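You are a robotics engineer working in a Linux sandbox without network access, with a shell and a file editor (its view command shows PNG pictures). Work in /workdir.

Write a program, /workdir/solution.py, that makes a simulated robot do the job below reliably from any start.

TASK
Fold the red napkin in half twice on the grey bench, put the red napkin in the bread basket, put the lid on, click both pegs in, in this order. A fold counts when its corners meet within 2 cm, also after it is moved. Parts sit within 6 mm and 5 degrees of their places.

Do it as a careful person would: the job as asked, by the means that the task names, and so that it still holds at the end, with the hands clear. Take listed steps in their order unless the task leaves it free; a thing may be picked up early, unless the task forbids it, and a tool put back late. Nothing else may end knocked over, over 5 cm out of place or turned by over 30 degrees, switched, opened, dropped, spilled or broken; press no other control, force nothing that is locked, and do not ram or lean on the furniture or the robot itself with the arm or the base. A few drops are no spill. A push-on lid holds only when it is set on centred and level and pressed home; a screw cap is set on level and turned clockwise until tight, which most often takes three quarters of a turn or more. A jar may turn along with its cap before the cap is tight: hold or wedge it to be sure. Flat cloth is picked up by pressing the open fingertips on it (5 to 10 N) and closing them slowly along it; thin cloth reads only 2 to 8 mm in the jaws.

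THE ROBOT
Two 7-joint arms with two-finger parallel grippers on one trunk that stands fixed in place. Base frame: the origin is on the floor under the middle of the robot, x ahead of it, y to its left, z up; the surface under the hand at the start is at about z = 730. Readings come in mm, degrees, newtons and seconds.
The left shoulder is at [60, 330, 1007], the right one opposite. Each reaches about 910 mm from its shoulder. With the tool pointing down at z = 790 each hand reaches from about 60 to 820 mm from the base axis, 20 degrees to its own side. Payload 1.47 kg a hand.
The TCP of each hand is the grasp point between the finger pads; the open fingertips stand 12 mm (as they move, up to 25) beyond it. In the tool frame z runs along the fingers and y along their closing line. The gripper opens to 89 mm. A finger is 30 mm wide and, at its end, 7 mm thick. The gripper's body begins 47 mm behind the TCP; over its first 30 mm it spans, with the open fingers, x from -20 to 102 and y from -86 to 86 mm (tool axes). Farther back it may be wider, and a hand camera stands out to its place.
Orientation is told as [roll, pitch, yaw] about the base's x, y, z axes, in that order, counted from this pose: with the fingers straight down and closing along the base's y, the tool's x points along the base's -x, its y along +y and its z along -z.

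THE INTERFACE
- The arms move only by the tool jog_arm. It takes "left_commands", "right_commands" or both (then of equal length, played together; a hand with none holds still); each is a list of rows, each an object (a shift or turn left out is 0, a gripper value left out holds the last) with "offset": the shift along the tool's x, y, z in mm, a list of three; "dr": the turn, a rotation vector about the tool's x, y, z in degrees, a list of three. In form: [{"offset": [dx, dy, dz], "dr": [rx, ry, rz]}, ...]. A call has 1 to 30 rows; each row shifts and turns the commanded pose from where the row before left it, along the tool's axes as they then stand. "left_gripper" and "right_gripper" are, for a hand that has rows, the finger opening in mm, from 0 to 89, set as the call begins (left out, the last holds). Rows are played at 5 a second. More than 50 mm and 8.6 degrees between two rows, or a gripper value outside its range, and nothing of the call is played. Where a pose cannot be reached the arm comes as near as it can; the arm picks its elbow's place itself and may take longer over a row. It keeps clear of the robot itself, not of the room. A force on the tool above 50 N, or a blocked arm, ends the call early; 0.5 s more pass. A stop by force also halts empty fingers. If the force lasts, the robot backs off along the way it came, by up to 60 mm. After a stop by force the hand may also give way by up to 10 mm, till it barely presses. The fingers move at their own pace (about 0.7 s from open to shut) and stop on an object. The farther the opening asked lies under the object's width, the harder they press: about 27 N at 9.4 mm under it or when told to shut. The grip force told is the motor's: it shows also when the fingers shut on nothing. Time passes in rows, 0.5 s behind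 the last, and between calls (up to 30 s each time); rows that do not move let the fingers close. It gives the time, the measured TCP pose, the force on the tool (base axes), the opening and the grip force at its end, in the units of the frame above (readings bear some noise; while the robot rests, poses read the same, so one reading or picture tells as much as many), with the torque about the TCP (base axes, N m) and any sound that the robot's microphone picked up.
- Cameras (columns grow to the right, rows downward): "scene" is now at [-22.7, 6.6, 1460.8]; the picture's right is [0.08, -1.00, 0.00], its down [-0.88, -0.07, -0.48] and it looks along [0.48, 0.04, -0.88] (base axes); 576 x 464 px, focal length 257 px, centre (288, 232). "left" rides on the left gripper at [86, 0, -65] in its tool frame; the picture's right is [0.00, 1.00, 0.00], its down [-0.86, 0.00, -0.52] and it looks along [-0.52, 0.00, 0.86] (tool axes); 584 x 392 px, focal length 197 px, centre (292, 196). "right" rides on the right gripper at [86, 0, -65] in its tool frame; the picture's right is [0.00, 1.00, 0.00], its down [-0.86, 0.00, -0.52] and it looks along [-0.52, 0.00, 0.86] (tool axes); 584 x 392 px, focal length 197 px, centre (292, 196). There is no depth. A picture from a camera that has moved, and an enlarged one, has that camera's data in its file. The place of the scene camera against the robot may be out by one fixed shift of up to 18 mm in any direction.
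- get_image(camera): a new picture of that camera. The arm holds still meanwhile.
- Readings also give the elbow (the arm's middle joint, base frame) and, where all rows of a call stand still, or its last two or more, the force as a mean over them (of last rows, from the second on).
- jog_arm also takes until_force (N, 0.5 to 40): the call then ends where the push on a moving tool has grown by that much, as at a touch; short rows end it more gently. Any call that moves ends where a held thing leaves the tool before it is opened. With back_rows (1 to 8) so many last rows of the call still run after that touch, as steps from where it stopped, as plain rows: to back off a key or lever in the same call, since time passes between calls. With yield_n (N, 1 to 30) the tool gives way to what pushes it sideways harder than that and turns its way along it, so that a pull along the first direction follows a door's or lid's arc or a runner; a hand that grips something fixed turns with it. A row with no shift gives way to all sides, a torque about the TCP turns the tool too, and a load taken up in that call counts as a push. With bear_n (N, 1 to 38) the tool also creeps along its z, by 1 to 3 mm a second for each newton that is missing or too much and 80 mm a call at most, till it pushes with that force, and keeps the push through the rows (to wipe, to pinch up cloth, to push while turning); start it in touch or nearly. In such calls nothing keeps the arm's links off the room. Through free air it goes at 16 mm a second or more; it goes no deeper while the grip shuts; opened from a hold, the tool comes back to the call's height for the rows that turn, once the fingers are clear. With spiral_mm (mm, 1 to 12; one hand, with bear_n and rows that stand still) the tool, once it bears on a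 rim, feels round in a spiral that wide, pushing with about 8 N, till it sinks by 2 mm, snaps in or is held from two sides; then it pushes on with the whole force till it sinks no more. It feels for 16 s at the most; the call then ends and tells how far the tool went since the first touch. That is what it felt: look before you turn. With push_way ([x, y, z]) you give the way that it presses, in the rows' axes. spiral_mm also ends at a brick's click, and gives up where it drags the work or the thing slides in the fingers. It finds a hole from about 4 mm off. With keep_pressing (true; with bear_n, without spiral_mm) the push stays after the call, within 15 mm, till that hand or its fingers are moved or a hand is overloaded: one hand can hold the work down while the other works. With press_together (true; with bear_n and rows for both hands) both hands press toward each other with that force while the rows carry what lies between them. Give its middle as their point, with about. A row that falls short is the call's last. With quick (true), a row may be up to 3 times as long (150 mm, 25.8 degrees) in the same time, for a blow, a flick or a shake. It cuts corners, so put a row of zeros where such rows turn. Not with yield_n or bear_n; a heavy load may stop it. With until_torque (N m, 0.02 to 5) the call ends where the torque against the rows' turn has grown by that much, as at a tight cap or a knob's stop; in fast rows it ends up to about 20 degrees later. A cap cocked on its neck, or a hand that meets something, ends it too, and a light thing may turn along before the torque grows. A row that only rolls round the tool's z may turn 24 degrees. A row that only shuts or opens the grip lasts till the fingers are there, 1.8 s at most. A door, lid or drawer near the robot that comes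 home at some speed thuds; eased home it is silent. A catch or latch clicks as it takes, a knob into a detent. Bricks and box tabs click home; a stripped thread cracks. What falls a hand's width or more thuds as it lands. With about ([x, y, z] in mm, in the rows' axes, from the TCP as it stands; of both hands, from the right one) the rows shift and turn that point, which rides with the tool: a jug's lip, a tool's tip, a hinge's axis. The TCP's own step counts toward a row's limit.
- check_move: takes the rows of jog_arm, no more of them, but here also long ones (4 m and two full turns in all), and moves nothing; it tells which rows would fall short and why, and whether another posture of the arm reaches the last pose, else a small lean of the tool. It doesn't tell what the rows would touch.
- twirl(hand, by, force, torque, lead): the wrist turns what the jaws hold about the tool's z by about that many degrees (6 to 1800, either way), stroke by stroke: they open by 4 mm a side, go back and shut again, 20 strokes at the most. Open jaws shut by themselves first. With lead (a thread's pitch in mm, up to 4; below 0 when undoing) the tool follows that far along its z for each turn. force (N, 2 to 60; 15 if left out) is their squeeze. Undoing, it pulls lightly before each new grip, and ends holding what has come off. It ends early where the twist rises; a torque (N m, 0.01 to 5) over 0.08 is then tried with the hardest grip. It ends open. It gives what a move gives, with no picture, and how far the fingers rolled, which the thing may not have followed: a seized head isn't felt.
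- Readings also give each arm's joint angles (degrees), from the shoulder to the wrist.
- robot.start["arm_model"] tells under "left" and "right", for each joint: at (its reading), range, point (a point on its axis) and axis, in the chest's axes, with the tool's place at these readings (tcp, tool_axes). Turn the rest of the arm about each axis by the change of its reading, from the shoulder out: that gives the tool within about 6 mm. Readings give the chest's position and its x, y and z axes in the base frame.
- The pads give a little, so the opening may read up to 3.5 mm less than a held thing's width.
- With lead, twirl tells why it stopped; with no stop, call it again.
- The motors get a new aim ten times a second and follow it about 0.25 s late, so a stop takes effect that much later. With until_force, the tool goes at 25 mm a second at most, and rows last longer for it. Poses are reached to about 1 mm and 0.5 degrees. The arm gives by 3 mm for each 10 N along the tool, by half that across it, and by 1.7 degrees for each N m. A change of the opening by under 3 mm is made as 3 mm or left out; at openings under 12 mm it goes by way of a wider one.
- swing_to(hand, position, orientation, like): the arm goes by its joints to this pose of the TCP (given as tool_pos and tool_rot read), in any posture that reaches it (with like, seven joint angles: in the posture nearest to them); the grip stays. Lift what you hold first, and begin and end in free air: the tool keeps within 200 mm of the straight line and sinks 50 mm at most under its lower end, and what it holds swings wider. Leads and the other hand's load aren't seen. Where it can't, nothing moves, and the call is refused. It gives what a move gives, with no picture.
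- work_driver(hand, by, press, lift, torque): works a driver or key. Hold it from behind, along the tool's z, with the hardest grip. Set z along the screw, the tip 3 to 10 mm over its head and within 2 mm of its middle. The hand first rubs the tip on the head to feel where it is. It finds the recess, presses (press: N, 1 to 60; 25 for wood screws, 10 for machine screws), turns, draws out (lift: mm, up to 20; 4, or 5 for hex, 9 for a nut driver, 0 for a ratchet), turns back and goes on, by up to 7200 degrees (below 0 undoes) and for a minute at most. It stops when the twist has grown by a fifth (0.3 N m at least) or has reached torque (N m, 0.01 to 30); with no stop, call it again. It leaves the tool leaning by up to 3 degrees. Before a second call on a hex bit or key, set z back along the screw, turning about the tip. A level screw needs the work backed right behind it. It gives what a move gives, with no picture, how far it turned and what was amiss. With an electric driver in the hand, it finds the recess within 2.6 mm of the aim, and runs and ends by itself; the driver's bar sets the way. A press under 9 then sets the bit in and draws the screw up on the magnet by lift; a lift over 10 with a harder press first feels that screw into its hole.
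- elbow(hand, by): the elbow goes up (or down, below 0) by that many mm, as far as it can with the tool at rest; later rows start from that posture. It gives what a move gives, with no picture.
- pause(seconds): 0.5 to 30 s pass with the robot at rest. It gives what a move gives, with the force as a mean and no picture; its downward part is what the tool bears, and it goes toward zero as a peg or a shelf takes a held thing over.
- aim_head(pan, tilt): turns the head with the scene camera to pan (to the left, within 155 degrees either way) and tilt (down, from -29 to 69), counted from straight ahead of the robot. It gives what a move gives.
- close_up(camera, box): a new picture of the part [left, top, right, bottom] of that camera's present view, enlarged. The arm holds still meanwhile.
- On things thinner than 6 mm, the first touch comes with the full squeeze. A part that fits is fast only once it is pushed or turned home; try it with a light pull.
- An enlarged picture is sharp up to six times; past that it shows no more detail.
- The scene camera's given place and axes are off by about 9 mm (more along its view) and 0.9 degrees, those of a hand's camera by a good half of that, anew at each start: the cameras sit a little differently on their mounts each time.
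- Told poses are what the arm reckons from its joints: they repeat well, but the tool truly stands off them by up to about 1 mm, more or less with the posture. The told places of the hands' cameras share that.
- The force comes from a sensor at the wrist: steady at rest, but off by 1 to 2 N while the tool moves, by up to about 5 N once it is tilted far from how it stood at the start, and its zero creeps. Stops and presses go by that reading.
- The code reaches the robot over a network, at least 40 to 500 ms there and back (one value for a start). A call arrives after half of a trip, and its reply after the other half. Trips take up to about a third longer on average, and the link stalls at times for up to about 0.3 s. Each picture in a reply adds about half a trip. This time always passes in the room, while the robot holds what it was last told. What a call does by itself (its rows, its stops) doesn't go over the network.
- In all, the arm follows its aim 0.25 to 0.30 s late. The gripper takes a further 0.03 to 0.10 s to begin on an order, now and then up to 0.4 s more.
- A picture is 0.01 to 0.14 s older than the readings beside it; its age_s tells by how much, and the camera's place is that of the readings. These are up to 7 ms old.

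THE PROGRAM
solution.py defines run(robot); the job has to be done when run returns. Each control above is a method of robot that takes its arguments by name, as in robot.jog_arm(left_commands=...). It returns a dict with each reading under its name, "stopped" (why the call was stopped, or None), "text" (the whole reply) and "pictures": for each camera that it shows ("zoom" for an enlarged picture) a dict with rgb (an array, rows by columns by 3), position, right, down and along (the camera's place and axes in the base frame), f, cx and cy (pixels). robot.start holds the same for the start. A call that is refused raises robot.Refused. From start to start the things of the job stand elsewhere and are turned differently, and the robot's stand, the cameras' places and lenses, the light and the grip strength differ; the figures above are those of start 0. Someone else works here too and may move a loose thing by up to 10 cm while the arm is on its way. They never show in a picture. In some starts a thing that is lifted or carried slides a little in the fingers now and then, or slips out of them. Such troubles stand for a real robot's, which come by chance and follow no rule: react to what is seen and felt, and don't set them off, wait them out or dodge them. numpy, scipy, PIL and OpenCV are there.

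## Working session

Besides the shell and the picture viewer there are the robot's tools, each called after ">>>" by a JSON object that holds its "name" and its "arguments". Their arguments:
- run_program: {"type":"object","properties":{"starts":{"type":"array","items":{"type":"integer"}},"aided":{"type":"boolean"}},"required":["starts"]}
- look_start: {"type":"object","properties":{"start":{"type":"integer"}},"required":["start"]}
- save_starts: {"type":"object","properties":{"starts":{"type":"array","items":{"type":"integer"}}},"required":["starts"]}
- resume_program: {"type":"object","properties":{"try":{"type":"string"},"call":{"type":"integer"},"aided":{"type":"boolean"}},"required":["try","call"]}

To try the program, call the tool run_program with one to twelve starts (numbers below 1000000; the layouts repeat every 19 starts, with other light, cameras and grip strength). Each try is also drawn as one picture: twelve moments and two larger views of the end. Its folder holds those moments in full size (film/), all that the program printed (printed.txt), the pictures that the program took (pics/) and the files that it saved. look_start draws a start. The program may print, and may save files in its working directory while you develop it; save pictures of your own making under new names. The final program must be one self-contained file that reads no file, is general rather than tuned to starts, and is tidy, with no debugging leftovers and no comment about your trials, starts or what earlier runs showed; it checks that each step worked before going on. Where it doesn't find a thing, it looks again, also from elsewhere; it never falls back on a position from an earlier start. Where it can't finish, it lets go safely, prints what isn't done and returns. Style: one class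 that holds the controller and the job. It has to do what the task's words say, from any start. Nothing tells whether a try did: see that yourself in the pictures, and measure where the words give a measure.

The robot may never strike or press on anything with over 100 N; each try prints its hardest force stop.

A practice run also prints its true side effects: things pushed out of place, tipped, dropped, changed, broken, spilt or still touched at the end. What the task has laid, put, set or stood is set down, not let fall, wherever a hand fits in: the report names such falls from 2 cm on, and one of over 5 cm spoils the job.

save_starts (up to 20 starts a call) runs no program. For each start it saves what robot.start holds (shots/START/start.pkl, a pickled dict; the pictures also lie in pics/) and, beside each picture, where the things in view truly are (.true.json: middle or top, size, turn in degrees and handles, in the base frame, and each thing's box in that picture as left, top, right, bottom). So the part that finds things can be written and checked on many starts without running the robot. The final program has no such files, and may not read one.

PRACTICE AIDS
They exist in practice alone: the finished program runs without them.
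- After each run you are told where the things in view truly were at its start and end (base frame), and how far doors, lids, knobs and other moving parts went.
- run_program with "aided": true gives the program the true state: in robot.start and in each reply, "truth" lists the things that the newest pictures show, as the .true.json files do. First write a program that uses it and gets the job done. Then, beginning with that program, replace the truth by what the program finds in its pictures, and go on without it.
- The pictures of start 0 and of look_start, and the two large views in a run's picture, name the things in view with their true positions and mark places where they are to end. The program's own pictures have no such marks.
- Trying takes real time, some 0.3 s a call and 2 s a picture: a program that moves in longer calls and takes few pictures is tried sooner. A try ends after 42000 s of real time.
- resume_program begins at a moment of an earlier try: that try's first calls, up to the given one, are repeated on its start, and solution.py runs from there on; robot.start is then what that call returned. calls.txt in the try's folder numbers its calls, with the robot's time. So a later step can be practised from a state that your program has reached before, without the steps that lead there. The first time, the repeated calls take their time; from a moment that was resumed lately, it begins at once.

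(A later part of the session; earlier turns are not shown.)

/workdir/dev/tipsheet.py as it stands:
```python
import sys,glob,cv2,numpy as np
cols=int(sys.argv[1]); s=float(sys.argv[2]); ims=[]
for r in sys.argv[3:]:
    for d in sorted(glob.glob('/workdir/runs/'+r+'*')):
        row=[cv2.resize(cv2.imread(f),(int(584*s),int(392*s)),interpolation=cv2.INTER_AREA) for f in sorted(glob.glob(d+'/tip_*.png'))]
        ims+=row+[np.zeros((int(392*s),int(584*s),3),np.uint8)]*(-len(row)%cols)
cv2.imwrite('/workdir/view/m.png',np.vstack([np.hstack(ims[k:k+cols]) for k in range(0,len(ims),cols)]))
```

```bash
cd /workdir; for r in $(seq 59 88); do d=$(ls -d runs/0${r}_*); echo "$d tips $(ls $d | grep -c tip_) :: $(tail -n 3 $d/solution.py | tr '\n' ' ' | cut -c1-130) :: $(grep 'RES' $d/log.txt | grep 'op \[\|quarter' | cut -c1-70 | tr '\n' '|')"; done; ls dev
```

```text
runs/059_start21 tips 0 ::         except RuntimeError as e: log('RES', e)         Q = own(job); log('RES', along, op, F, 'moved', ((Q - Q0) @ across(way)).r :: RES op [2.7, 2.0]|RES op [2.0, 3.7]|RES op [16.7, 2.4]|
runs/060_start30 tips 0 ::         except RuntimeError as e: log('RES', e)         Q = own(job); log('RES', along, op, F, 'moved', ((Q - Q0) @ across(way)).r :: RES op [2.7, 2.7]|RES op [3.2, 7.6]|RES op [3.2, 2.4]|
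runs/061_start28 tips 0 ::         except RuntimeError as e: log('RES', e)         Q = own(job); log('RES', along, op, F, 'moved', ((Q - Q0) @ across(way)).r :: RES op [71.0, 4.1]|RES op [1.9, 2.2]|RES op [3.3, 3.3]|
runs/062_start28 tips 0 ::     nap = job.view_napkin(); keep(job, 'half'); where(job, 'H')     job.fold_again(nap, 84, 12, 40); nap = job.view_napkin(); keep :: RES op [4.1, 3.3]|RES quarter call 19 t 249 sides 43 10 10 42 diag 53 4 open 0.27 top 26|RES op [88.8]|
runs/063_start24 tips 0 ::     nap = job.view_napkin(); keep(job, 'half'); where(job, 'H'); mark(job, 'half')     job.fold_again(nap, 50, 9, 40); upkeep(job) :: RES op [2.4, 2.4]|RES op [4.3, 3.1]|RES quarter call 34 t 161 sides 15 17 5 8 diag 8 20 open 0.25 top 19.0|RES op [4.0]|
runs/064_start28 tips 0 ::     restore(job, '../058_start%d/state_half.pkl' % start_no()); job.verbose = 1     nap = job.view_napkin(); keep(job, 'half'); wh :: RES op [3.3, 1.9]|
runs/065_start21 tips 0 ::     restore(job, '../058_start%d/state_half.pkl' % start_no()); job.verbose = 1     nap = job.view_napkin(); keep(job, 'half'); wh :: RES op [3.1, 2.4]|RES quarter call 19 t 250 sides 62 10 101 45 diag 72 93 open 0.28 top |
runs/066_start30 tips 0 ::     restore(job, '../058_start%d/state_half.pkl' % start_no()); job.verbose = 1     nap = job.view_napkin(); keep(job, 'half'); wh :: RES op [4.1, 3.2]|RES quarter call 19 t 250 sides 24 23 12 3 diag 15 24 open 0.26 top 25|
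runs/067_start21 tips 12 ::         job.both([{h: shifted(p, UP * 45) for h, p in poses.items()}]); tips(job, 'up45')         job.both([{h: shifted(p, UP * 10 :: 
runs/068_start21 tips 2 ::     restore(job, '../058_start%d/state_half.pkl' % start_no()); job.verbose = 1     nap = job.view_napkin(); keep(job, 'half'); wh :: RES op [2.7, 2.7]|RES quarter call 21 t 251 sides 42 9 9 42 diag 50 6 open 0.28 top 21.0|
runs/069_start28 tips 2 ::     restore(job, '../058_start%d/state_half.pkl' % start_no()); job.verbose = 1     nap = job.view_napkin(); keep(job, 'half'); wh :: RES op [4.1, 3.0]|
runs/070_start30 tips 2 ::     restore(job, '../058_start%d/state_half.pkl' % start_no()); job.verbose = 1     nap = job.view_napkin(); keep(job, 'half'); wh :: RES op [3.2, 10.5]|RES quarter call 21 t 249 sides 100 19 51 66 diag 113 44 open 0.27 top|
runs/071_start21 tips 1 :: def main(job):     restore(job, '../058_start%d/state_half.pkl' % start_no())     test(job, 72, 20, 0, 28)  :: RES op [9.9, 3.1]|
runs/072_start28 tips 1 :: def main(job):     restore(job, '../058_start%d/state_half.pkl' % start_no())     test(job, 72, 20, 0, 28)  :: RES op [4.8, 3.7]|
runs/073_start30 tips 1 :: def main(job):     restore(job, '../058_start%d/state_half.pkl' % start_no())     test(job, 72, 20, 0, 28)  :: RES op [3.2, 3.5]|
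runs/074_start21 tips 2 :: def main(job):     restore(job, '../058_start%d/state_half.pkl' % start_no())     test(job, 33, 20, 0, 28)  :: RES op [4.8, 2.4]|
runs/075_start28 tips 2 :: def main(job):     restore(job, '../058_start%d/state_half.pkl' % start_no())     test(job, 33, 20, 0, 28)  :: RES op [5.2, 2.2]|
runs/076_start30 tips 2 :: def main(job):     restore(job, '../058_start%d/state_half.pkl' % start_no())     test(job, 33, 20, 0, 28)  :: RES op [1.6, 1.9]|
runs/077_start21 tips 4 :: def main(job):     restore(job, '../058_start%d/state_half.pkl' % start_no())     test(job, 68, 20, 0, 30)  :: 
runs/078_start28 tips 4 :: def main(job):     restore(job, '../058_start%d/state_half.pkl' % start_no())     test(job, 68, 20, 0, 30)  :: 
runs/079_start30 tips 4 :: def main(job):     restore(job, '../058_start%d/state_half.pkl' % start_no())     test(job, 68, 20, 0, 30)  :: 
runs/080_start21 tips 4 :: def main(job):     restore(job, '../058_start%d/state_half.pkl' % start_no())     test(job, 50, 12, 30, 80)  :: 
runs/081_start28 tips 4 :: def main(job):     restore(job, '../058_start%d/state_half.pkl' % start_no())     test(job, 50, 12, 30, 80)  :: 
runs/082_start30 tips 4 :: def main(job):     restore(job, '../058_start%d/state_half.pkl' % start_no())     test(job, 50, 12, 30, 80)  :: 
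runs/083_start21 tips 2 :: def main(job):     restore(job, '../058_start%d/state_half.pkl' % start_no())     test(job, 48, 12, 27, 26)  :: 
runs/084_start28 tips 2 :: def main(job):     restore(job, '../058_start%d/state_half.pkl' % start_no())     test(job, 48, 12, 27, 26)  :: 
runs/085_start30 tips 2 :: def main(job):     restore(job, '../058_start%d/state_half.pkl' % start_no())     test(job, 48, 12, 27, 26)  :: 
runs/086_start21 tips 2 :: def main(job):     restore(job, '../058_start%d/state_half.pkl' % start_no())     test(job, *{21: (48, 12, 27, 38, 12, 48), 28: (4 :: 
runs/087_start28 tips 2 :: def main(job):     restore(job, '../058_start%d/state_half.pkl' % start_no())     test(job, *{21: (48, 12, 27, 38, 12, 48), 28: (4 :: 
runs/088_start30 tips 2 :: def main(job):     restore(job, '../058_start%d/state_half.pkl' % start_no())     test(job, *{21: (48, 12, 27, 38, 12, 48), 28: (4 :: 
base.py
cal.py
cal2.py
corn.py
curls.py
cv.py
dat.py
debug.py
e1.py
e10.py
e11.py
e12.py
e13.py
e14.py
e15.py
e16.py
e17.py
e18.py
e19.py
e2.py
e20.py
e3.py
e4.py
e5.py
e6.py
e7.py
e8.py
e9.py
ed.py
f2.py
film.py
joints.py
k1.py
k2.py
k3.py
k4.py
k5.py
kb.py
layers.py
lib.py
looks.py
m1.py
m2.py
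mock.py
mounts.pkl
off.py
pre.py
r1.py
r2.py
r3.py
r4.py
r5.py
rect.py
s1.py
seq.py
sheet.py
sill.py
t1.py
t10.py
t11.py
t12.py
t13.py
t14.py
t2.py
t20.py
t21.py
t22.py
t23.py
t3.py
t4.py
t5.py
t6.py
t7.py
t8.py
t9.py
tags.py
tipsheet.py
v.py
variant
x1.py
x2.py
zoomc.py
```

```bash
cd /workdir; for r in 077_start21 080_start21 083_start21 086_start21; do echo "=== $r"; awk '/^def test/{f=1} f' runs/$r/solution.py | cut -c1-250; grep RES runs/$r/log.txt | cut -c1-160; done; python3 dev/tipsheet.py 4 .6 080 081 082 083 086
```

```text
=== 077_start21
def test(job, op, F, roll, inset, along=0):
    nap = job.view_napkin(); centre, way, (width, length) = bounding_box(nap, FIRST_FOLD)
    Q0 = own(job)
    c = centre + along * across(way); a, b = c - (width / 2 - 22) * way, c + (width / 2 - inset) * way
    poses = job.pair_poses((a + b) / 2, 0, norm(a - b), dict.fromkeys(HANDS, 0), wrap(bearing(a - b) - 90), uneven=2., roll=roll)
    job.travel({h: shifted(p, UP * 40) for h, p in poses.items()}, grip=op)
    def pinch(h, F):
        pose = poses[h]; low = shifted(pose, UP * (2 + pose.tip[2] - fingertips(pose, op)[:, 2].min()))
        job.move({h: shifted(low, UP * 12)})
        job.move({h: low}, step=6., until_force=F)
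        for _ in range(5):
            job.hold([h], 2, bear_n=F)
            if job.force(h)[2] > F / 2: break
        if h == 'right': tips(job, 'press')
        job.hold([h], 1, grip=0, bear_n=F)
    pinch('left', 12); job.move({'left': shifted(poses['left'], UP * 30)}, step=15.); tips(job, 'left', HANDS)
    Q = own(job); log('RES left moved', ((Q - Q0) @ across(way)).round(), ((Q - Q0) @ way).round(), job.opening('left'))
    pinch('right', F); job.move({'right': shifted(poses['right'], UP * 15)}); tips(job, 'pinched')
    Q = own(job); log('RES', op, F, roll, inset, 'moved', ((Q - Q0) @ across(way)).round(), ((Q - Q0) @ way).round())
    job.both([{h: shifted(p, UP * 175) for h, p in poses.items()}], step=25., settle=3)
    Q = own(job); log('RES hanging z', Q[:, 2] - 730, 'u', ((Q - c) @ way).round(), job.opening('left'), job.opening('right'))
def main(job):
    restore(job, '../058_start%d/state_half.pkl' % start_no())
    test(job, 68, 20, 0, 30)
RES left moved [-7. -7. 13. 13.] [-21. -21. -20. -17.] 10.5
RES 68 20 0 30 moved [-23. -41.  52.  46.] [-7.  2.  9.  6.]
RES hanging z [ 1. 35. 45.  6.] u [ 2. 80. 83.  5.] 10.5 2.4
=== 080_start21
def test(job, op, F, inset, drag):
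    nap = job.view_napkin(); centre, way, (width, length) = bounding_box(nap, FIRST_FOLD)
    Q0 = own(job)
    c = centre; a, b = c - (width / 2 - 22) * way, c + (width / 2 - inset) * way
    poses = job.pair_poses((a + b) / 2, 0, norm(a - b), dict.fromkeys(HANDS, 0), wrap(bearing(a - b) - 90), uneven=2.)
    job.travel({h: shifted(p, UP * (25 if h == 'left' else 60)) for h, p in poses.items()}, grip=op)
    def pinch(h, F):
        pose = poses[h]; low = shifted(pose, UP * (2 + pose.tip[2] - fingertips(pose, op)[:, 2].min()))
        job.move({h: low}, step=6., until_force=F)
        for _ in range(5):
            job.hold([h], 2, bear_n=F)
            if job.force(h)[2] > F / 2: break
        job.hold([h], 1, grip=0, bear_n=F)
    pinch('left', F); job.move({'left': shifted(poses['left'], UP * 18)}, step=15.)
    for d in (drag / 2, drag):
        job.move({h: shifted(p, UP * (18 if h == 'left' else 45) - d * way) for h, p in poses.items()}, step=15.); tips(job, 'drag')
        Q = own(job); log('RES drag', d, ((Q - Q0) @ across(way)).round(), ((Q - Q0) @ way).round(), job.opening('left'))
    poses = {h: shifted(p, -drag * way) for h, p in poses.items()}; c = c - drag * way
    pose = poses['right']; low = shifted(pose, UP * (4 + pose.tip[2] - fingertips(pose, 0)[:, 2].min()))
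    job.move({'right': low}, step=12., grip=60); tips(job, 'low')
    job.hold(['right'], 1, grip=0); job.move({'right': shifted(poses['right'], UP * 18)}); tips(job, 'pinched')
    Q = own(job); log('RES moved', ((Q - Q0) @ across(way)).round(), ((Q - Q0) @ way).round())
    job.both([{h: shifted(p, UP * 185) for h, p in poses.items()}], step=25., settle=3)
    Q = own(job); log('RES hanging z', Q[:, 2] - 730, 'u', ((Q - c) @ way).round(), job.opening('left'), job.opening('right'))
def main(job):
    restore(job, '../058_start%d/state_half.pkl' % start_no())
    test(job, 50, 12, 30, 80)
RES drag 40.0 [-33. -32.  27.  27.] [-28. -28. -31. -27.] 2.7
RES drag 80 [-45. -44.  41.  41.] [-57. -59. -59. -56.] 2.7
RES moved [-46. -61.  43.  45.] [-57. -53. -60. -57.]
RES hanging z [47. 71. 42. 47.] u [105. 107.  99.  98.] 2.7 11.9
=== 083_start21
def test(job, op, F, inset, drag):
    nap = job.view_napkin(); centre, way, (width, length) = bounding_box(nap, FIRST_FOLD)
    Q0 = own(job)
    c = centre; a, b = c - (width / 2 - 22) * way, c + (width / 2 - inset) * way
    poses = job.pair_poses((a + b) / 2, 0, norm(a - b), dict.fromkeys(HANDS, 0), wrap(bearing(a - b) - 90), uneven=2.)
    job.travel({h: shifted(p, UP * (25 if h == 'left' else 35)) for h, p in poses.items()}, grip=op)
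    def pinch(h, F):
        pose = poses[h]; low = shifted(pose, UP * (2 + pose.tip[2] - fingertips(pose, op)[:, 2].min()))
        job.move({h: low}, step=6., until_force=F)
        for _ in range(5):
            job.hold([h], 2, bear_n=F)
            if job.force(h)[2] > F / 2: break
        job.hold([h], 1, grip=0, bear_n=F)
    pinch('left', F)
    pose = poses['right']; low = {'left': shifted(poses['left'], UP * 15), 'right': shifted(pose, UP * (6 + pose.tip[2] - fingertips(pose, 0)[:, 2].min()))}
    job.move({h: [p, shifted(p, -drag * way)] for h, p in low.items()}, step=10., settle=1); tips(job, 'drag')
    Q = own(job); log('RES drag', ((Q - Q0) @ across(way)).round(), ((Q - Q0) @ way).round(), job.opening('left'))
    poses = {h: shifted(p, -drag * way) for h, p in poses.items()}; c = c - drag * way
    job.hold(['right'], 1, grip=0); job.move({'right': shifted(poses['right'], UP * 18)}); tips(job, 'pinched')
    Q = own(job); log('RES moved', ((Q - Q0) @ across(way)).round(), ((Q - Q0) @ way).round())
    job.both([{h: shifted(p, UP * 185) for h, p in poses.items()}], step=25., settle=3)
    Q = own(job); log('RES hanging z', Q[:, 2] - 730, 'u', ((Q - c) @ way).round(), job.opening('left'), job.opening('right'))
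def main(job):
    restore(job, '../058_start%d/state_half.pkl' % start_no())
    test(job, 48, 12, 27, 26)
RES drag [-25. -25.  22.  21.] [-20. -21. -20. -17.] 4.1
RES moved [-47. -45.  42.  39.] [-4. -7. -6. -6.]
RES hanging z [35. 46. 40. 39.] u [98. 96. 93. 92.] 4.1 3.1
=== 086_start21
def test(job, op, F, inset, drag, high, rop):
    nap = job.view_napkin(); centre, way, (width, length) = bounding_box(nap, FIRST_FOLD)
    Q0 = own(job); log('RES', op, F, inset, drag, high, rop, 'Q0', ((Q0 - centre) @ across(way)).round(), ((Q0 - centre) @ way).round())
    c = centre; a, b = c - (width / 2 - 22) * way, c + (width / 2 - inset) * way
    poses = job.pair_poses((a + b) / 2, 0, norm(a - b), dict.fromkeys(HANDS, 0), wrap(bearing(a - b) - 90), uneven=2.)
    job.travel({h: shifted(p, UP * (25 if h == 'left' else 35)) for h, p in poses.items()}, grip={'left': op, 'right': rop})
    def pinch(h, F):
        pose = poses[h]; low = shifted(pose, UP * (2 + pose.tip[2] - fingertips(pose, op)[:, 2].min()))
        job.move({h: low}, step=6., until_force=F)
        for _ in range(5):
            job.hold([h], 2, bear_n=F)
            if job.force(h)[2] > F / 2: break
        job.hold([h], 1, grip=0, bear_n=F)
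    pinch('left', F)
    pose = poses['right']; low = {'left': shifted(poses['left'], UP * 15), 'right': shifted(pose, UP * (high + pose.tip[2] - fingertips(pose, 0)[:, 2].min()))}
    job.move({h: [p, shifted(p, -drag * way)] for h, p in low.items()}, step=10., settle=1); tips(job, 'drag')
    Q = own(job); log('RES drag', ((Q - Q0) @ across(way)).round(), ((Q - Q0) @ way).round(), job.opening('left'))
    poses = {h: shifted(p, -drag * way) for h, p in poses.items()}; c = c - drag * way
    job.hold(['right'], 1, grip=0); tips(job, 'pinched')
    Q = own(job); log('RES moved', ((Q - Q0) @ across(way)).round(), ((Q - Q0) @ way).round())
    job.both([{h: shifted(p, UP * (185 + (high if h == 'right' else 0))) for h, p in poses.items()}], step=25., settle=3)
    Q = own(job); log('RES hanging z', Q[:, 2] - 730, 'u', ((Q - c) @ way).round(), job.opening('left'), job.opening('right'))
def main(job):
    restore(job, '../058_start%d/state_half.pkl' % start_no())
    test(job, *{21: (48, 12, 27, 38, 12, 48), 28: (48, 12, 27, 38, 17, 48), 30: (48, 12, 27, 46, 17, 40)}[start_no()])
RES 48 12 27 38 12 48 Q0 [ 179.  171. -173. -169.] [80. 82. 84. 82.]
RES drag [-30. -29.  22.  21.] [-30. -31. -31. -28.] 2.7
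RES moved [-44. -42.  40.  35.] [-19. -23. -20. -19.]
RES hanging z [42. 54. 48. 46.] u [101.  99. 101.  97.] 2.7 3.1
```

View /workdir/view/m.png

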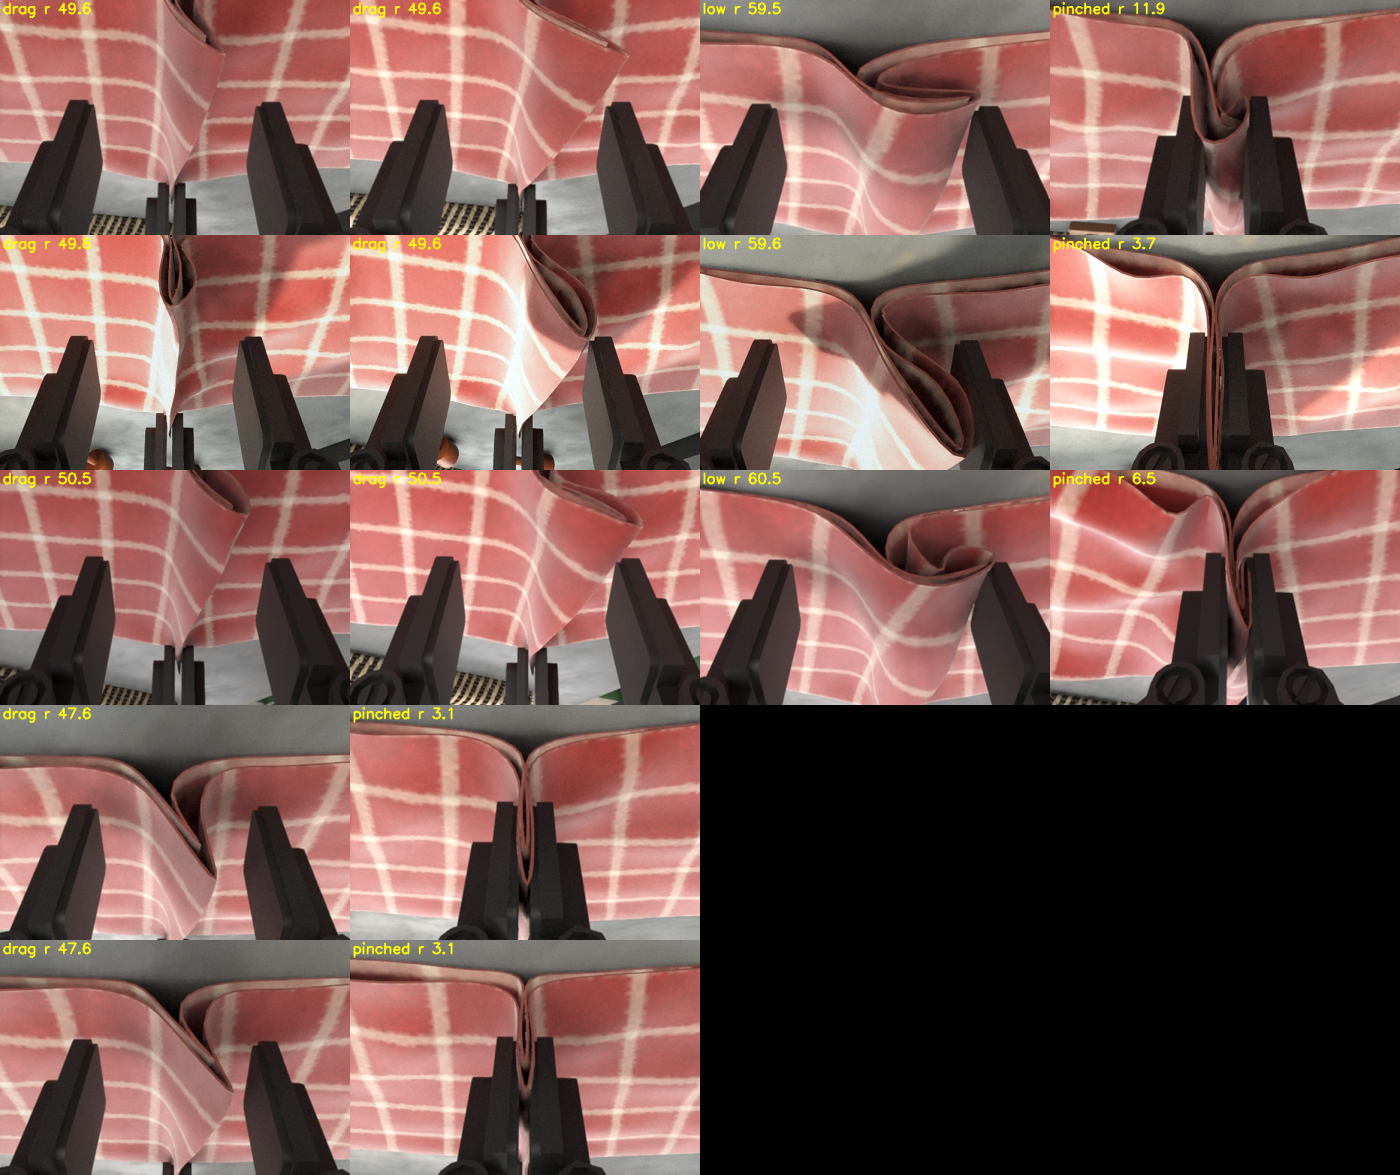

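```bash
cd /workdir; ls runs | tail -3; grep -n "def fold_again" -A22 src/f_cloth.py; grep -n "MARK half" runs/099_start*/log.txt
```

```text
099_start35
099_start36
099_start37
288:    def fold_again(self, napkin):
289-        """Fold the halved napkin across its middle.
290-
291-        A pinch takes both layers only where they are joined. So the right hand pinches the fold and draws
292-        it aside, which raises a ridge in both layers, and the left hand closes on the open end of that ridge.
293-        """
294-        centre, way, _ = bounding_box(napkin, FIRST_FOLD)
295-        u, v = (napkin.outline - centre[:2]) @ way[:2], (napkin.outline - centre[:2]) @ across(way)[:2]
296-        fold, rim = (np.median(u[(abs(v) < 40) & (side * u > 0)]) for side in (-1, 1))
297-        askew = dict.fromkeys(HANDS, 0)
298-        poses = self.ridge_poses(centre + (rim - 27) * way, centre + (fold + 22) * way, askew)
299-        self.make_room('right', poses['right'].tip)
300-        self.pinch({'right': poses['right']}, RIDGE, 12)
301-        low = {'left': skimming(poses['left'], 0, 14), 'right': shifted(poses['right'], UP * 15)}
302-        self.travel({'left': shifted(low['left'], UP * 20)}, grip=RIDGE)
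303-        self.both([low, {hand: shifted(pose, -38 * way) for hand, pose in low.items()}], step=10., settle=1)
304-        self.hold(['left'], 1, grip=0)
305-        poses = {hand: shifted(pose, -38 * way) for hand, pose in poses.items()}
306-        self.taken.update(poses)
307-        self.hanging()
308-        self.lay_fold(poses, self.zone + vec(85, 0, 0), 0, askew, 40)
309-
310-    # ------------------------------------------------------------ into the basket, and out of it
runs/099_start19/log.txt:253:MARK half101 call 101 t 267.7
runs/099_start19/log.txt:355:MARK half134 call 134 t 356.0
runs/099_start21/log.txt:365:MARK half150 call 150 t 296.7
runs/099_start22/log.txt:613:MARK half227 call 227 t 509.1
runs/099_start25/log.txt:202:MARK half80 call 80 t 200.9
runs/099_start25/log.txt:563:MARK half212 call 212 t 545.2
runs/099_start25/log.txt:621:MARK half238 call 238 t 601.6
runs/099_start27/log.txt:714:MARK half274 call 274 t 642.6
runs/099_start31/log.txt:493:MARK half153 call 153 t 362.2
runs/099_start32/log.txt:482:MARK half175 call 175 t 428.5
runs/099_start33/log.txt:254:MARK half103 call 103 t 248.4
runs/099_start34/log.txt:231:MARK half100 call 100 t 224.8
runs/099_start34/log.txt:564:MARK half218 call 218 t 516.9
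runs/099_start35/log.txt:371:MARK half144 call 144 t 367.4
runs/099_start36/log.txt:221:MARK half96 call 96 t 214.4
runs/099_start37/log.txt:356:MARK half142 call 142 t 300.7
```

```bash
cd /workdir; grep -A2 "put_napkin" runs/099_start35/log.txt | cut -c1-200 | head -50; grep -A12 "put_napkin/let_go jog" runs/099_start35/log.txt | cut -c1-200
```

```text
#165 425.3 r8.0 put_napkin/pinch/press/travel jog_ right=15 rightG=46.0
      r [593.6 -63.3 751.5] y-177 l[-0. -0.] F[-0.5, -0.1, 0.2] o46.2/0 J[-8, 48, 44, 94, -39, 55, 46]
#166 427.0 r6.7 advance_napkin/put_napkin/pinch/press jog_ right=4 until_force=8
      r [593.3 -63.9 731. ] y-177 l[0. 0.] F[-0.2, -0.4, 1.6] o46.2/0 J[-8, 50, 42, 95, -41, 51, 47]
#167 428.3 r9.1 put_napkin/pinch/press/hold jog_ right=2 bear_n=8
      r [593.8 -61.6 729.5] y-177 l[0. 1.] F[-1.3, 0.1, 5.6][0.18, -0.02, 0.02] o46.6/1 J[-8, 50, 42, 95, -41, 51, 47]
#168 430.4 r19.7 advance_napkin/put_napkin/pinch/hold jog_ right=1 rightG=0.0 bear_n=8
      r [594.1 -59.8 731.9] y-177 l[0. 1.] F[0.2, 2.2, 7.0][0.11, -0.07, -0.01] o3.0/28 J[-7, 50, 42, 94, -40, 52, 47]
#169 431.5 r10.1 advance_napkin/put_napkin/pinch jog_ right=1
      r [593.4 -63.2 738.5] y-177 l[0. 1.] F[-0.4, 0.0, -0.1] o3.0/28 J[-8, 49, 42, 95, -40, 52, 47]
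RES op [3.0]
#170 437.9 r64.5 advance_napkin/put_napkin jog_ right=27
      r [ 486.9 -406.8  742.1] y169 l[ -2. -10.] F[-0.4, -0.3, 0.1] o3.0/28 J[-47, 21, 40, 134, -40, 38, 36]
#171 439.4 r14.5 advance_napkin/put_napkin/let_go/hold jog_ right=1 rightG=40.0
      r [ 487.  -406.6  742.1] y170 l[ -2. -10.] F[-0.4, -0.2, 0.0] o39.6/0 J[-47, 21, 40, 134, -40, 38, 36]
#172 441.1 r11.6 advance_napkin/put_napkin/let_go jog_ right=4
      r [ 486.9 -406.8  831.7] y170 l[ -2. -10.] F[-0.4, -0.2, -0.3] o39.6/0 J[-53, 5, 48, 133, -19, 46, 19]
#173 444.8 r6.5 advance_napkin/view_napkin/travel jog_ right=14 left=14
#172 441.1 r11.6 advance_napkin/put_napkin/let_go jog_ right=4
      r [ 486.9 -406.8  831.7] y170 l[ -2. -10.] F[-0.4, -0.2, -0.3] o39.6/0 J[-53, 5, 48, 133, -19, 46, 19]
#173 444.8 r6.5 advance_napkin/view_napkin/travel jog_ right=14 left=14
      l [ 399.8  440.2 1009.9] y-90 l[-0.  0.] F[0.4, -0.7, 0.1] o32.6/0 J[-22, -24, 4, 129, 1, 75, 71]
      r [ 501.5 -278.5 1103.9] y90 l[ -0. -13.] F[-0.4, -0.1, -0.1] o39.6/0 J[-62, -10, 69, 94, -4, 91, 97]
#174 444.8 r1.6 advance_napkin/view_napkin/picture clos camera=right box=[122, 0, 460, 227]
RES f2 call 174 t 445 sides 119 4 119 26 diag 121 116 open 0.3 top 43.0
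#175 447.5 r4.9 advance_napkin/stowed_miss/look/travel jog_ right=6
      r [ 500.2 -278.  1033.4] y90 l[  0. -13.] F[-0.5, -0.1, 0.0] o39.6/0 J[-59, -14, 66, 108, 0, 79, 96]
#176 447.5 r1.5 advance_napkin/stowed_miss/look/picture clos camera=right box=[152, 24, 433, 213]
#177 451.9 r7.0 fetch_napkin/pinch/press/travel jog_ right=14 rightG=50.0
      r [ 482.4 -309.5  755. ] y170 l[-0. -0.] F[-0.1, -0.4, 0.3] o49.6/0 J[-44, 16, 46, 138, -22, 32, 29]
#178 454.0 r12.5 advance_napkin/fetch_napkin/pinch/press jog_ right=4 until_force=8
```

```bash
cd /workdir; ls; wc -l src/*.py; cat build.sh; cat src/a_geometry.py src/a_hand.py
```

```text
build.sh
dev
lay.py
lg.sh
mont.py
pics
res.sh
runs
shots
show.sh
sl.sh
solution.py
src
src_v1
src_v2
src_v3
start0
view
  219 src/a_geometry.py
   79 src/a_hand.py
  135 src/b_things.py
  204 src/c_cloth.py
  331 src/d_control.py
  262 src/e_rigid.py
  356 src/f_cloth.py
  130 src/g_job.py
 1716 total
#!/bin/sh
cd /workdir; cat src/*.py dev/debug.py "$@" > solution.py; python3 -c "import ast;ast.parse(open('solution.py').read())"
"""Fold the napkin twice, lay it in the bread basket, put the lid on and click both pegs in."""
from types import SimpleNamespace

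import cv2
import numpy as np
from scipy import ndimage, spatial
from scipy.optimize import least_squares
from scipy.spatial.transform import Rotation

# The robot (mm). Hand poses are those of the tip of the closed fingers.
HANDS = ('left', 'right')
SIDE = {'left': 1, 'right': -1}
SHOULDER = {'left': np.array([60., 330, 1007]), 'right': np.array([60., -330, 1007])}
TIP = 25.
ARM_REACH, ARM_SPAN, WRIST_BACK, WRIST_ASIDE = 634., 405., 272., 76.
TOOL_DOWN = np.diag([-1., 1, -1])
CAMERA_PLACE = np.array([86.4, 0, -89.7])
CAMERA_AXES = np.array([[0, -.8562, -.5166], [1, 0, 0], [0, -.5166, .8562]])
CAMERA_TILT = 31.1
PAD_HALF, PAD_SHORT = 15., 13.
BEND = .45
FREE_ROWS = 0.15
UP = np.array([0., 0, 1])

# The bench and the things on it (mm).
BENCH_Z, BENCH_DEPTH, BENCH_HALF = 730., 600., 640.
SILL_OUT, SILL_LOW = 32., 905.
HOLE_OUT, BASKET_HOLE, LID_HOLE, BASKET_INNER = 145., 4.5, 6.7, 110.
BLOCK_TOP, TAB_TOP, KNOB_MIDDLE, RACK_TOP = 34., 5., 44., 25.
PEG_RADIUS, PEG_LENGTH, PEG_TOP = 10.5, 46., 66.5
KNOB_GRIP, PIN_GRIP, HEAD_GRIP = 34., 19., 14.
NAPKIN, CHECK, STRIPE = 340., 34., 6.
FIRST_FOLD, RIDGE = 60., 47.


# ---------------------------------------------------------------- geometry

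def vec(*parts):
    return np.array(parts, float)


def norm(v):
    return float(np.linalg.norm(v))


def unit(v):
    return np.asarray(v, float) / max(norm(v), 1e-9)


def at(p, height=0.):
    """The point that lies so high over the bench at p."""
    return vec(p[0], p[1], BENCH_Z + height)


def heading(degrees):
    return vec(np.cos(np.radians(degrees)), np.sin(np.radians(degrees)), 0)


def bearing(v):
    return float(np.degrees(np.arctan2(v[1], v[0])))


def across(v):
    return vec(-v[1], v[0], 0)


def wrap(degrees, period=360.):
    return (degrees + period / 2) % period - period / 2


def spin(degrees):
    """The matrix of a rotation vector given in degrees."""
    return Rotation.from_rotvec(np.radians(degrees)).as_matrix()


def tool_axes(yaw, lean=(0, 0, 0)):
    """Tool axes for a yaw and a lean; the lean is the way, in degrees, that the fingers point."""
    return spin(-across(lean)) @ spin(UP * yaw) @ TOOL_DOWN


def yaw_and_lean(axes):
    z = axes[:, 2]
    lean = unit(vec(z[0], z[1], 0)) * np.degrees(np.arccos(np.clip(-z[2], -1, 1)))
    return bearing(-(spin(across(lean)) @ axes)[:, 0]), lean


def tip_rise(opening):
    """How far the fingertips draw back as the jaws open."""
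    return 55 * (1 - np.sqrt(1 - (max(opening / 2 - 8.5, 0) / 55) ** 2))


# ---------------------------------------------------------------- pictures

def make_view(picture, mount=None):
    """A picture with its camera, corrected by the mount error (shift and turn, camera axes)."""
    axes = np.column_stack([picture[k] for k in ('right', 'down', 'along')]).astype(float)
    place = np.array(picture['position'], float)
    if mount is not None:
        place, axes = place + axes @ mount[:3], axes @ spin(mount[3:])
    return SimpleNamespace(rgb=np.asarray(picture['rgb']), place=place, axes=axes, f=picture['f'],
                           centre=vec(picture['cx'], picture['cy']))


def project(view, points):
    d = (np.asarray(points, float) - view.place) @ view.axes
    return view.centre + view.f * d[..., :2] / np.maximum(d[..., 2:], 1e-6)


def lift_to(view, point, height):
    """Where the sight line through a point meets the level so high over the bench."""
    ray = np.asarray(point, float) - view.place
    return view.place + ray * (BENCH_Z + height - view.place[2]) / ray[..., 2:]


def meeting_point(views, points):
    """Where the sight lines of some views, each through its point, come nearest to each other."""
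    rays = [unit(point - view.place) for view, point in zip(views, points)]
    planes = [np.eye(3) - np.outer(ray, ray) for ray in rays]
    return np.linalg.solve(sum(planes), sum(plane @ view.place for plane, view in zip(planes, views)))


def make_grid(centre, half, step):
    """A map of the bench: rows run along x, columns along y."""
    half = np.broadcast_to(half, 2)
    x, y = (centre[k] + np.arange(-half[k], half[k] + step / 2, step) for k in (0, 1))
    return SimpleNamespace(origin=vec(x[0], y[0]), step=step, shape=(len(x), len(y)),
                           xy=np.stack(np.meshgrid(x, y, indexing='ij'), -1))


def cells(grid, points):
    """Row and column of points on a map."""
    return (np.asarray(points, float)[..., :2] - grid.origin) / grid.step


def sample(grid, image, points, order=1):
    return ndimage.map_coordinates(image, np.moveaxis(cells(grid, points), -1, 0), order=order, mode='nearest')


def top_view(view, grid, height=0.):
    """The picture laid on a level, and the part of that map that it shows clear of the fingers."""
    z = np.broadcast_to(BENCH_Z + np.asarray(height, float), grid.shape)
    uv = project(view, np.dstack([grid.xy, z]))
    rows, columns = view.rgb.shape[:2]
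    seen = ((uv[..., 0] > 1) & (uv[..., 0] < columns - 1) & (uv[..., 1] > 1)
            & (uv[..., 1] < min(rows - 1, view.centre[1] + FREE_ROWS * view.f)))
    uv = np.clip(uv - .5, -9, 9999).astype(np.float32)
    return cv2.remap(view.rgb, uv[..., 0], uv[..., 1], cv2.INTER_LINEAR).astype(np.float32), seen


def disc(radius):
    size = 2 * max(int(round(radius)), 1) + 1
    return cv2.getStructuringElement(cv2.MORPH_ELLIPSE, (size, size))


def morph(mask, operation, radius):
    return cv2.morphologyEx(mask.astype(np.uint8), operation, disc(radius)) > 0


def blobs(mask):
    """The connected parts of a mask, largest first."""
    labels, count = ndimage.label(mask)
    sizes = np.bincount(labels.ravel())[1:]
    return [labels == k + 1 for k in np.argsort(-sizes)[:min(count, 25)]]


def pad_edges(opening):
    """The far edge and the end of each finger pad, with a point on the pad (camera axes)."""
    edges = []
    for y in (-opening / 2, opening / 2):
        middle = (0, y, -PAD_SHORT - 20)
        edges.append([(-PAD_HALF, y, -PAD_SHORT - 5), (-PAD_HALF, y, -PAD_SHORT - 36), middle])
        edges.append([(4 - PAD_HALF, y, -PAD_SHORT), (PAD_HALF - 4, y, -PAD_SHORT), middle])
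    return (np.array(edges) - CAMERA_PLACE) @ CAMERA_AXES


def trace_edge(grey, start, end, inside):
    """Points of the straight outline of a dark pad that runs near the line from start to end."""
    normal = across(unit(end - start))[:2]
    normal *= -np.sign(normal @ (inside - start))
    along, offsets = np.linspace(0, 1, 41), np.arange(-60, 60.1, .5)
    points = start + along[:, None, None] * (end - start) + offsets[None, :, None] * normal
    profile = ndimage.map_coordinates(grey, [points[..., 1] - .5, points[..., 0] - .5], order=1, mode='nearest')
    slope = np.gradient(profile, axis=1)
    plain = np.roll(ndimage.maximum_filter1d(abs(slope), 24, axis=1), 22, axis=1) < 1.5
    votes = np.clip(slope / (profile + 12), 0, .03) * plain
    best, track = -1, None
    for slant in range(-20, 21):
        shifts = np.round((along - .5) * slant).astype(int)
        score = ndimage.gaussian_filter(np.mean([np.roll(v, -s) for v, s in zip(votes, shifts)], 0), 1.)[16:-16]
        if score.max() > best:
            best, track = score.max(), 16 + score.argmax() + shifts
    found = []
    for row, guess in enumerate(track):
        k = guess - 4 + slope[row, guess - 4:guess + 5].argmax()
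        before, peak, after = slope[row, k - 1:k + 2]
        if peak > max(.5, before, after):
            found.append(points[row, k] + normal * .25 * (before - after) / (before - 2 * peak + after))
    return np.reshape(found, (-1, 2))


def fit_mount(view, opening):
    """The error of a hand camera's mount from the open fingers in its picture, and the fit's miss in pixels."""
    def pixels(points, mount):
        d = (points - mount[:3]) @ spin(mount[3:])
        return view.centre + view.f * d[..., :2] / d[..., 2:]

    def misses(mount):
        lines = pixels(edges, mount)
        parts = [(found - a) @ across(unit(b - a))[:2] for (a, b, _), found in zip(lines, traced)]
        return np.concatenate(parts + [mount[:3] * .07, mount[3:] * .7])

    edges = pad_edges(opening)
    grey = ndimage.gaussian_filter(view.rgb.mean(2), 1.)
    mount = np.zeros(6)
    for _ in range(3):
        traced = [trace_edge(grey, *line) for line in pixels(edges, mount)]
        traced = [found if len(found) >= 20 else found[:0] for found in traced]
        mount = least_squares(misses, mount, loss='soft_l1', f_scale=.3).x
    return mount, float(np.percentile(abs(misses(mount)[:-6]), 70)) if all(map(len, traced)) else np.inf


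# ---------------------------------------------------------------- the hand's shape and reach

def make_pose(tip, yaw, lean=(0, 0, 0)):
    return SimpleNamespace(tip=vec(*tip), yaw=float(yaw), lean=vec(*lean), axes=tool_axes(yaw, lean))


def shifted(pose, shift):
    return make_pose(pose.tip + shift, pose.yaw, pose.lean)


def between(a, b, share):
    return make_pose(a.tip + share * (b.tip - a.tip), a.yaw + share * (b.yaw - a.yaw), a.lean + share * (b.lean - a.lean))


def outward(hand, point):
    return unit(at(point) - at(SHOULDER[hand]))


def hand_for(point):
    return 'left' if point[1] > -70 else 'right'


def wrist_yaw(hand, point, yaw):
    """The same yaw, counted the way that the wrist can roll to it, and its distance from mid range."""
    middle = bearing(outward(hand, point)) + 180
    return middle + wrap(yaw - middle), abs(wrap(yaw - middle))


def overreach(hand, pose):
    """How far beyond the arm's reach a pose lies (below 0: within)."""
    z, arm = pose.axes[:, 2], pose.tip - SHOULDER[hand]
    return norm(arm - WRIST_BACK * z - WRIST_ASIDE * unit(arm - z * (arm @ z))) - ARM_REACH


def cramp(hand, pose):
    """By how much a pose lies too near to the shoulder (below 0: not)."""
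    return -overreach(hand, pose) - ARM_SPAN


def lean_apart(gap):
    """By how many degrees two hands lean away from each other when their tips are so near."""
    return float(np.clip(.25 * (185 - gap), 0, 20))


def fingertips(pose, opening):
    """The corners of both fingertips."""
    corners = [(x, side * y, -tip_rise(opening)) for x in (-PAD_HALF, PAD_HALF) for side in (-1, 1)
               for y in (opening / 2, opening / 2 + 7)]
    return pose.tip + np.array(corners) @ pose.axes.T


def skimming(pose, opening, gap):
    """The pose raised till its lowest fingertip is so far over the level of its tip."""
    return shifted(pose, UP * (gap + pose.tip[2] - fingertips(pose, opening)[:, 2].min()))


def hull(pose, opening):
    """Points on the outside of a hand; the first eight are the fingertips."""
    links = [(x, side * (52 + .39 * opening) * share, z) for x in (-12, 12) for side in (-1, 1)
             for z, share in ((-45, .66), (-70, 1))]
    palm = [(x, y, z) for x in (-24, 34) for y in (-50, 50) for z in range(-72, -180, -25)]
    camera = [(x, y, z) for x, z in ((85, -88), (111, -110), (98, -126)) for y in (-16, 16)]
    box = [(-56, y, z) for y in (-19, 19) for z in (-105, -126, -147)]
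    wrist = [(*((56 if z == -190 else 40) * heading(a)[:2]), z) for a in range(0, 360, 45) for z in range(-190, -330, -22)]
    return np.vstack([fingertips(pose, opening), pose.tip + np.array(links + palm + camera + box + wrist) @ pose.axes.T])


def box_distance(points, centre, yaw, half, rounding=0.):
    """The distance of points from a box that lies on the bench (below 0: inside)."""
    d = (np.asarray(points, float)[..., :2] - centre[:2]) @ np.column_stack([heading(yaw), heading(yaw + 90)])[:2]
    q = abs(d) - vec(*half) + rounding
    return np.linalg.norm(np.maximum(q, 0), axis=-1) + np.minimum(q.max(-1), 0) - rounding


def weave_distance(points, thing):
    return np.minimum(box_distance(points, thing.centre, thing.yaw, (thing.half, thing.half), 35),
                      box_distance(points, thing.centre, thing.yaw, (HOLE_OUT + 14, 17)))
```

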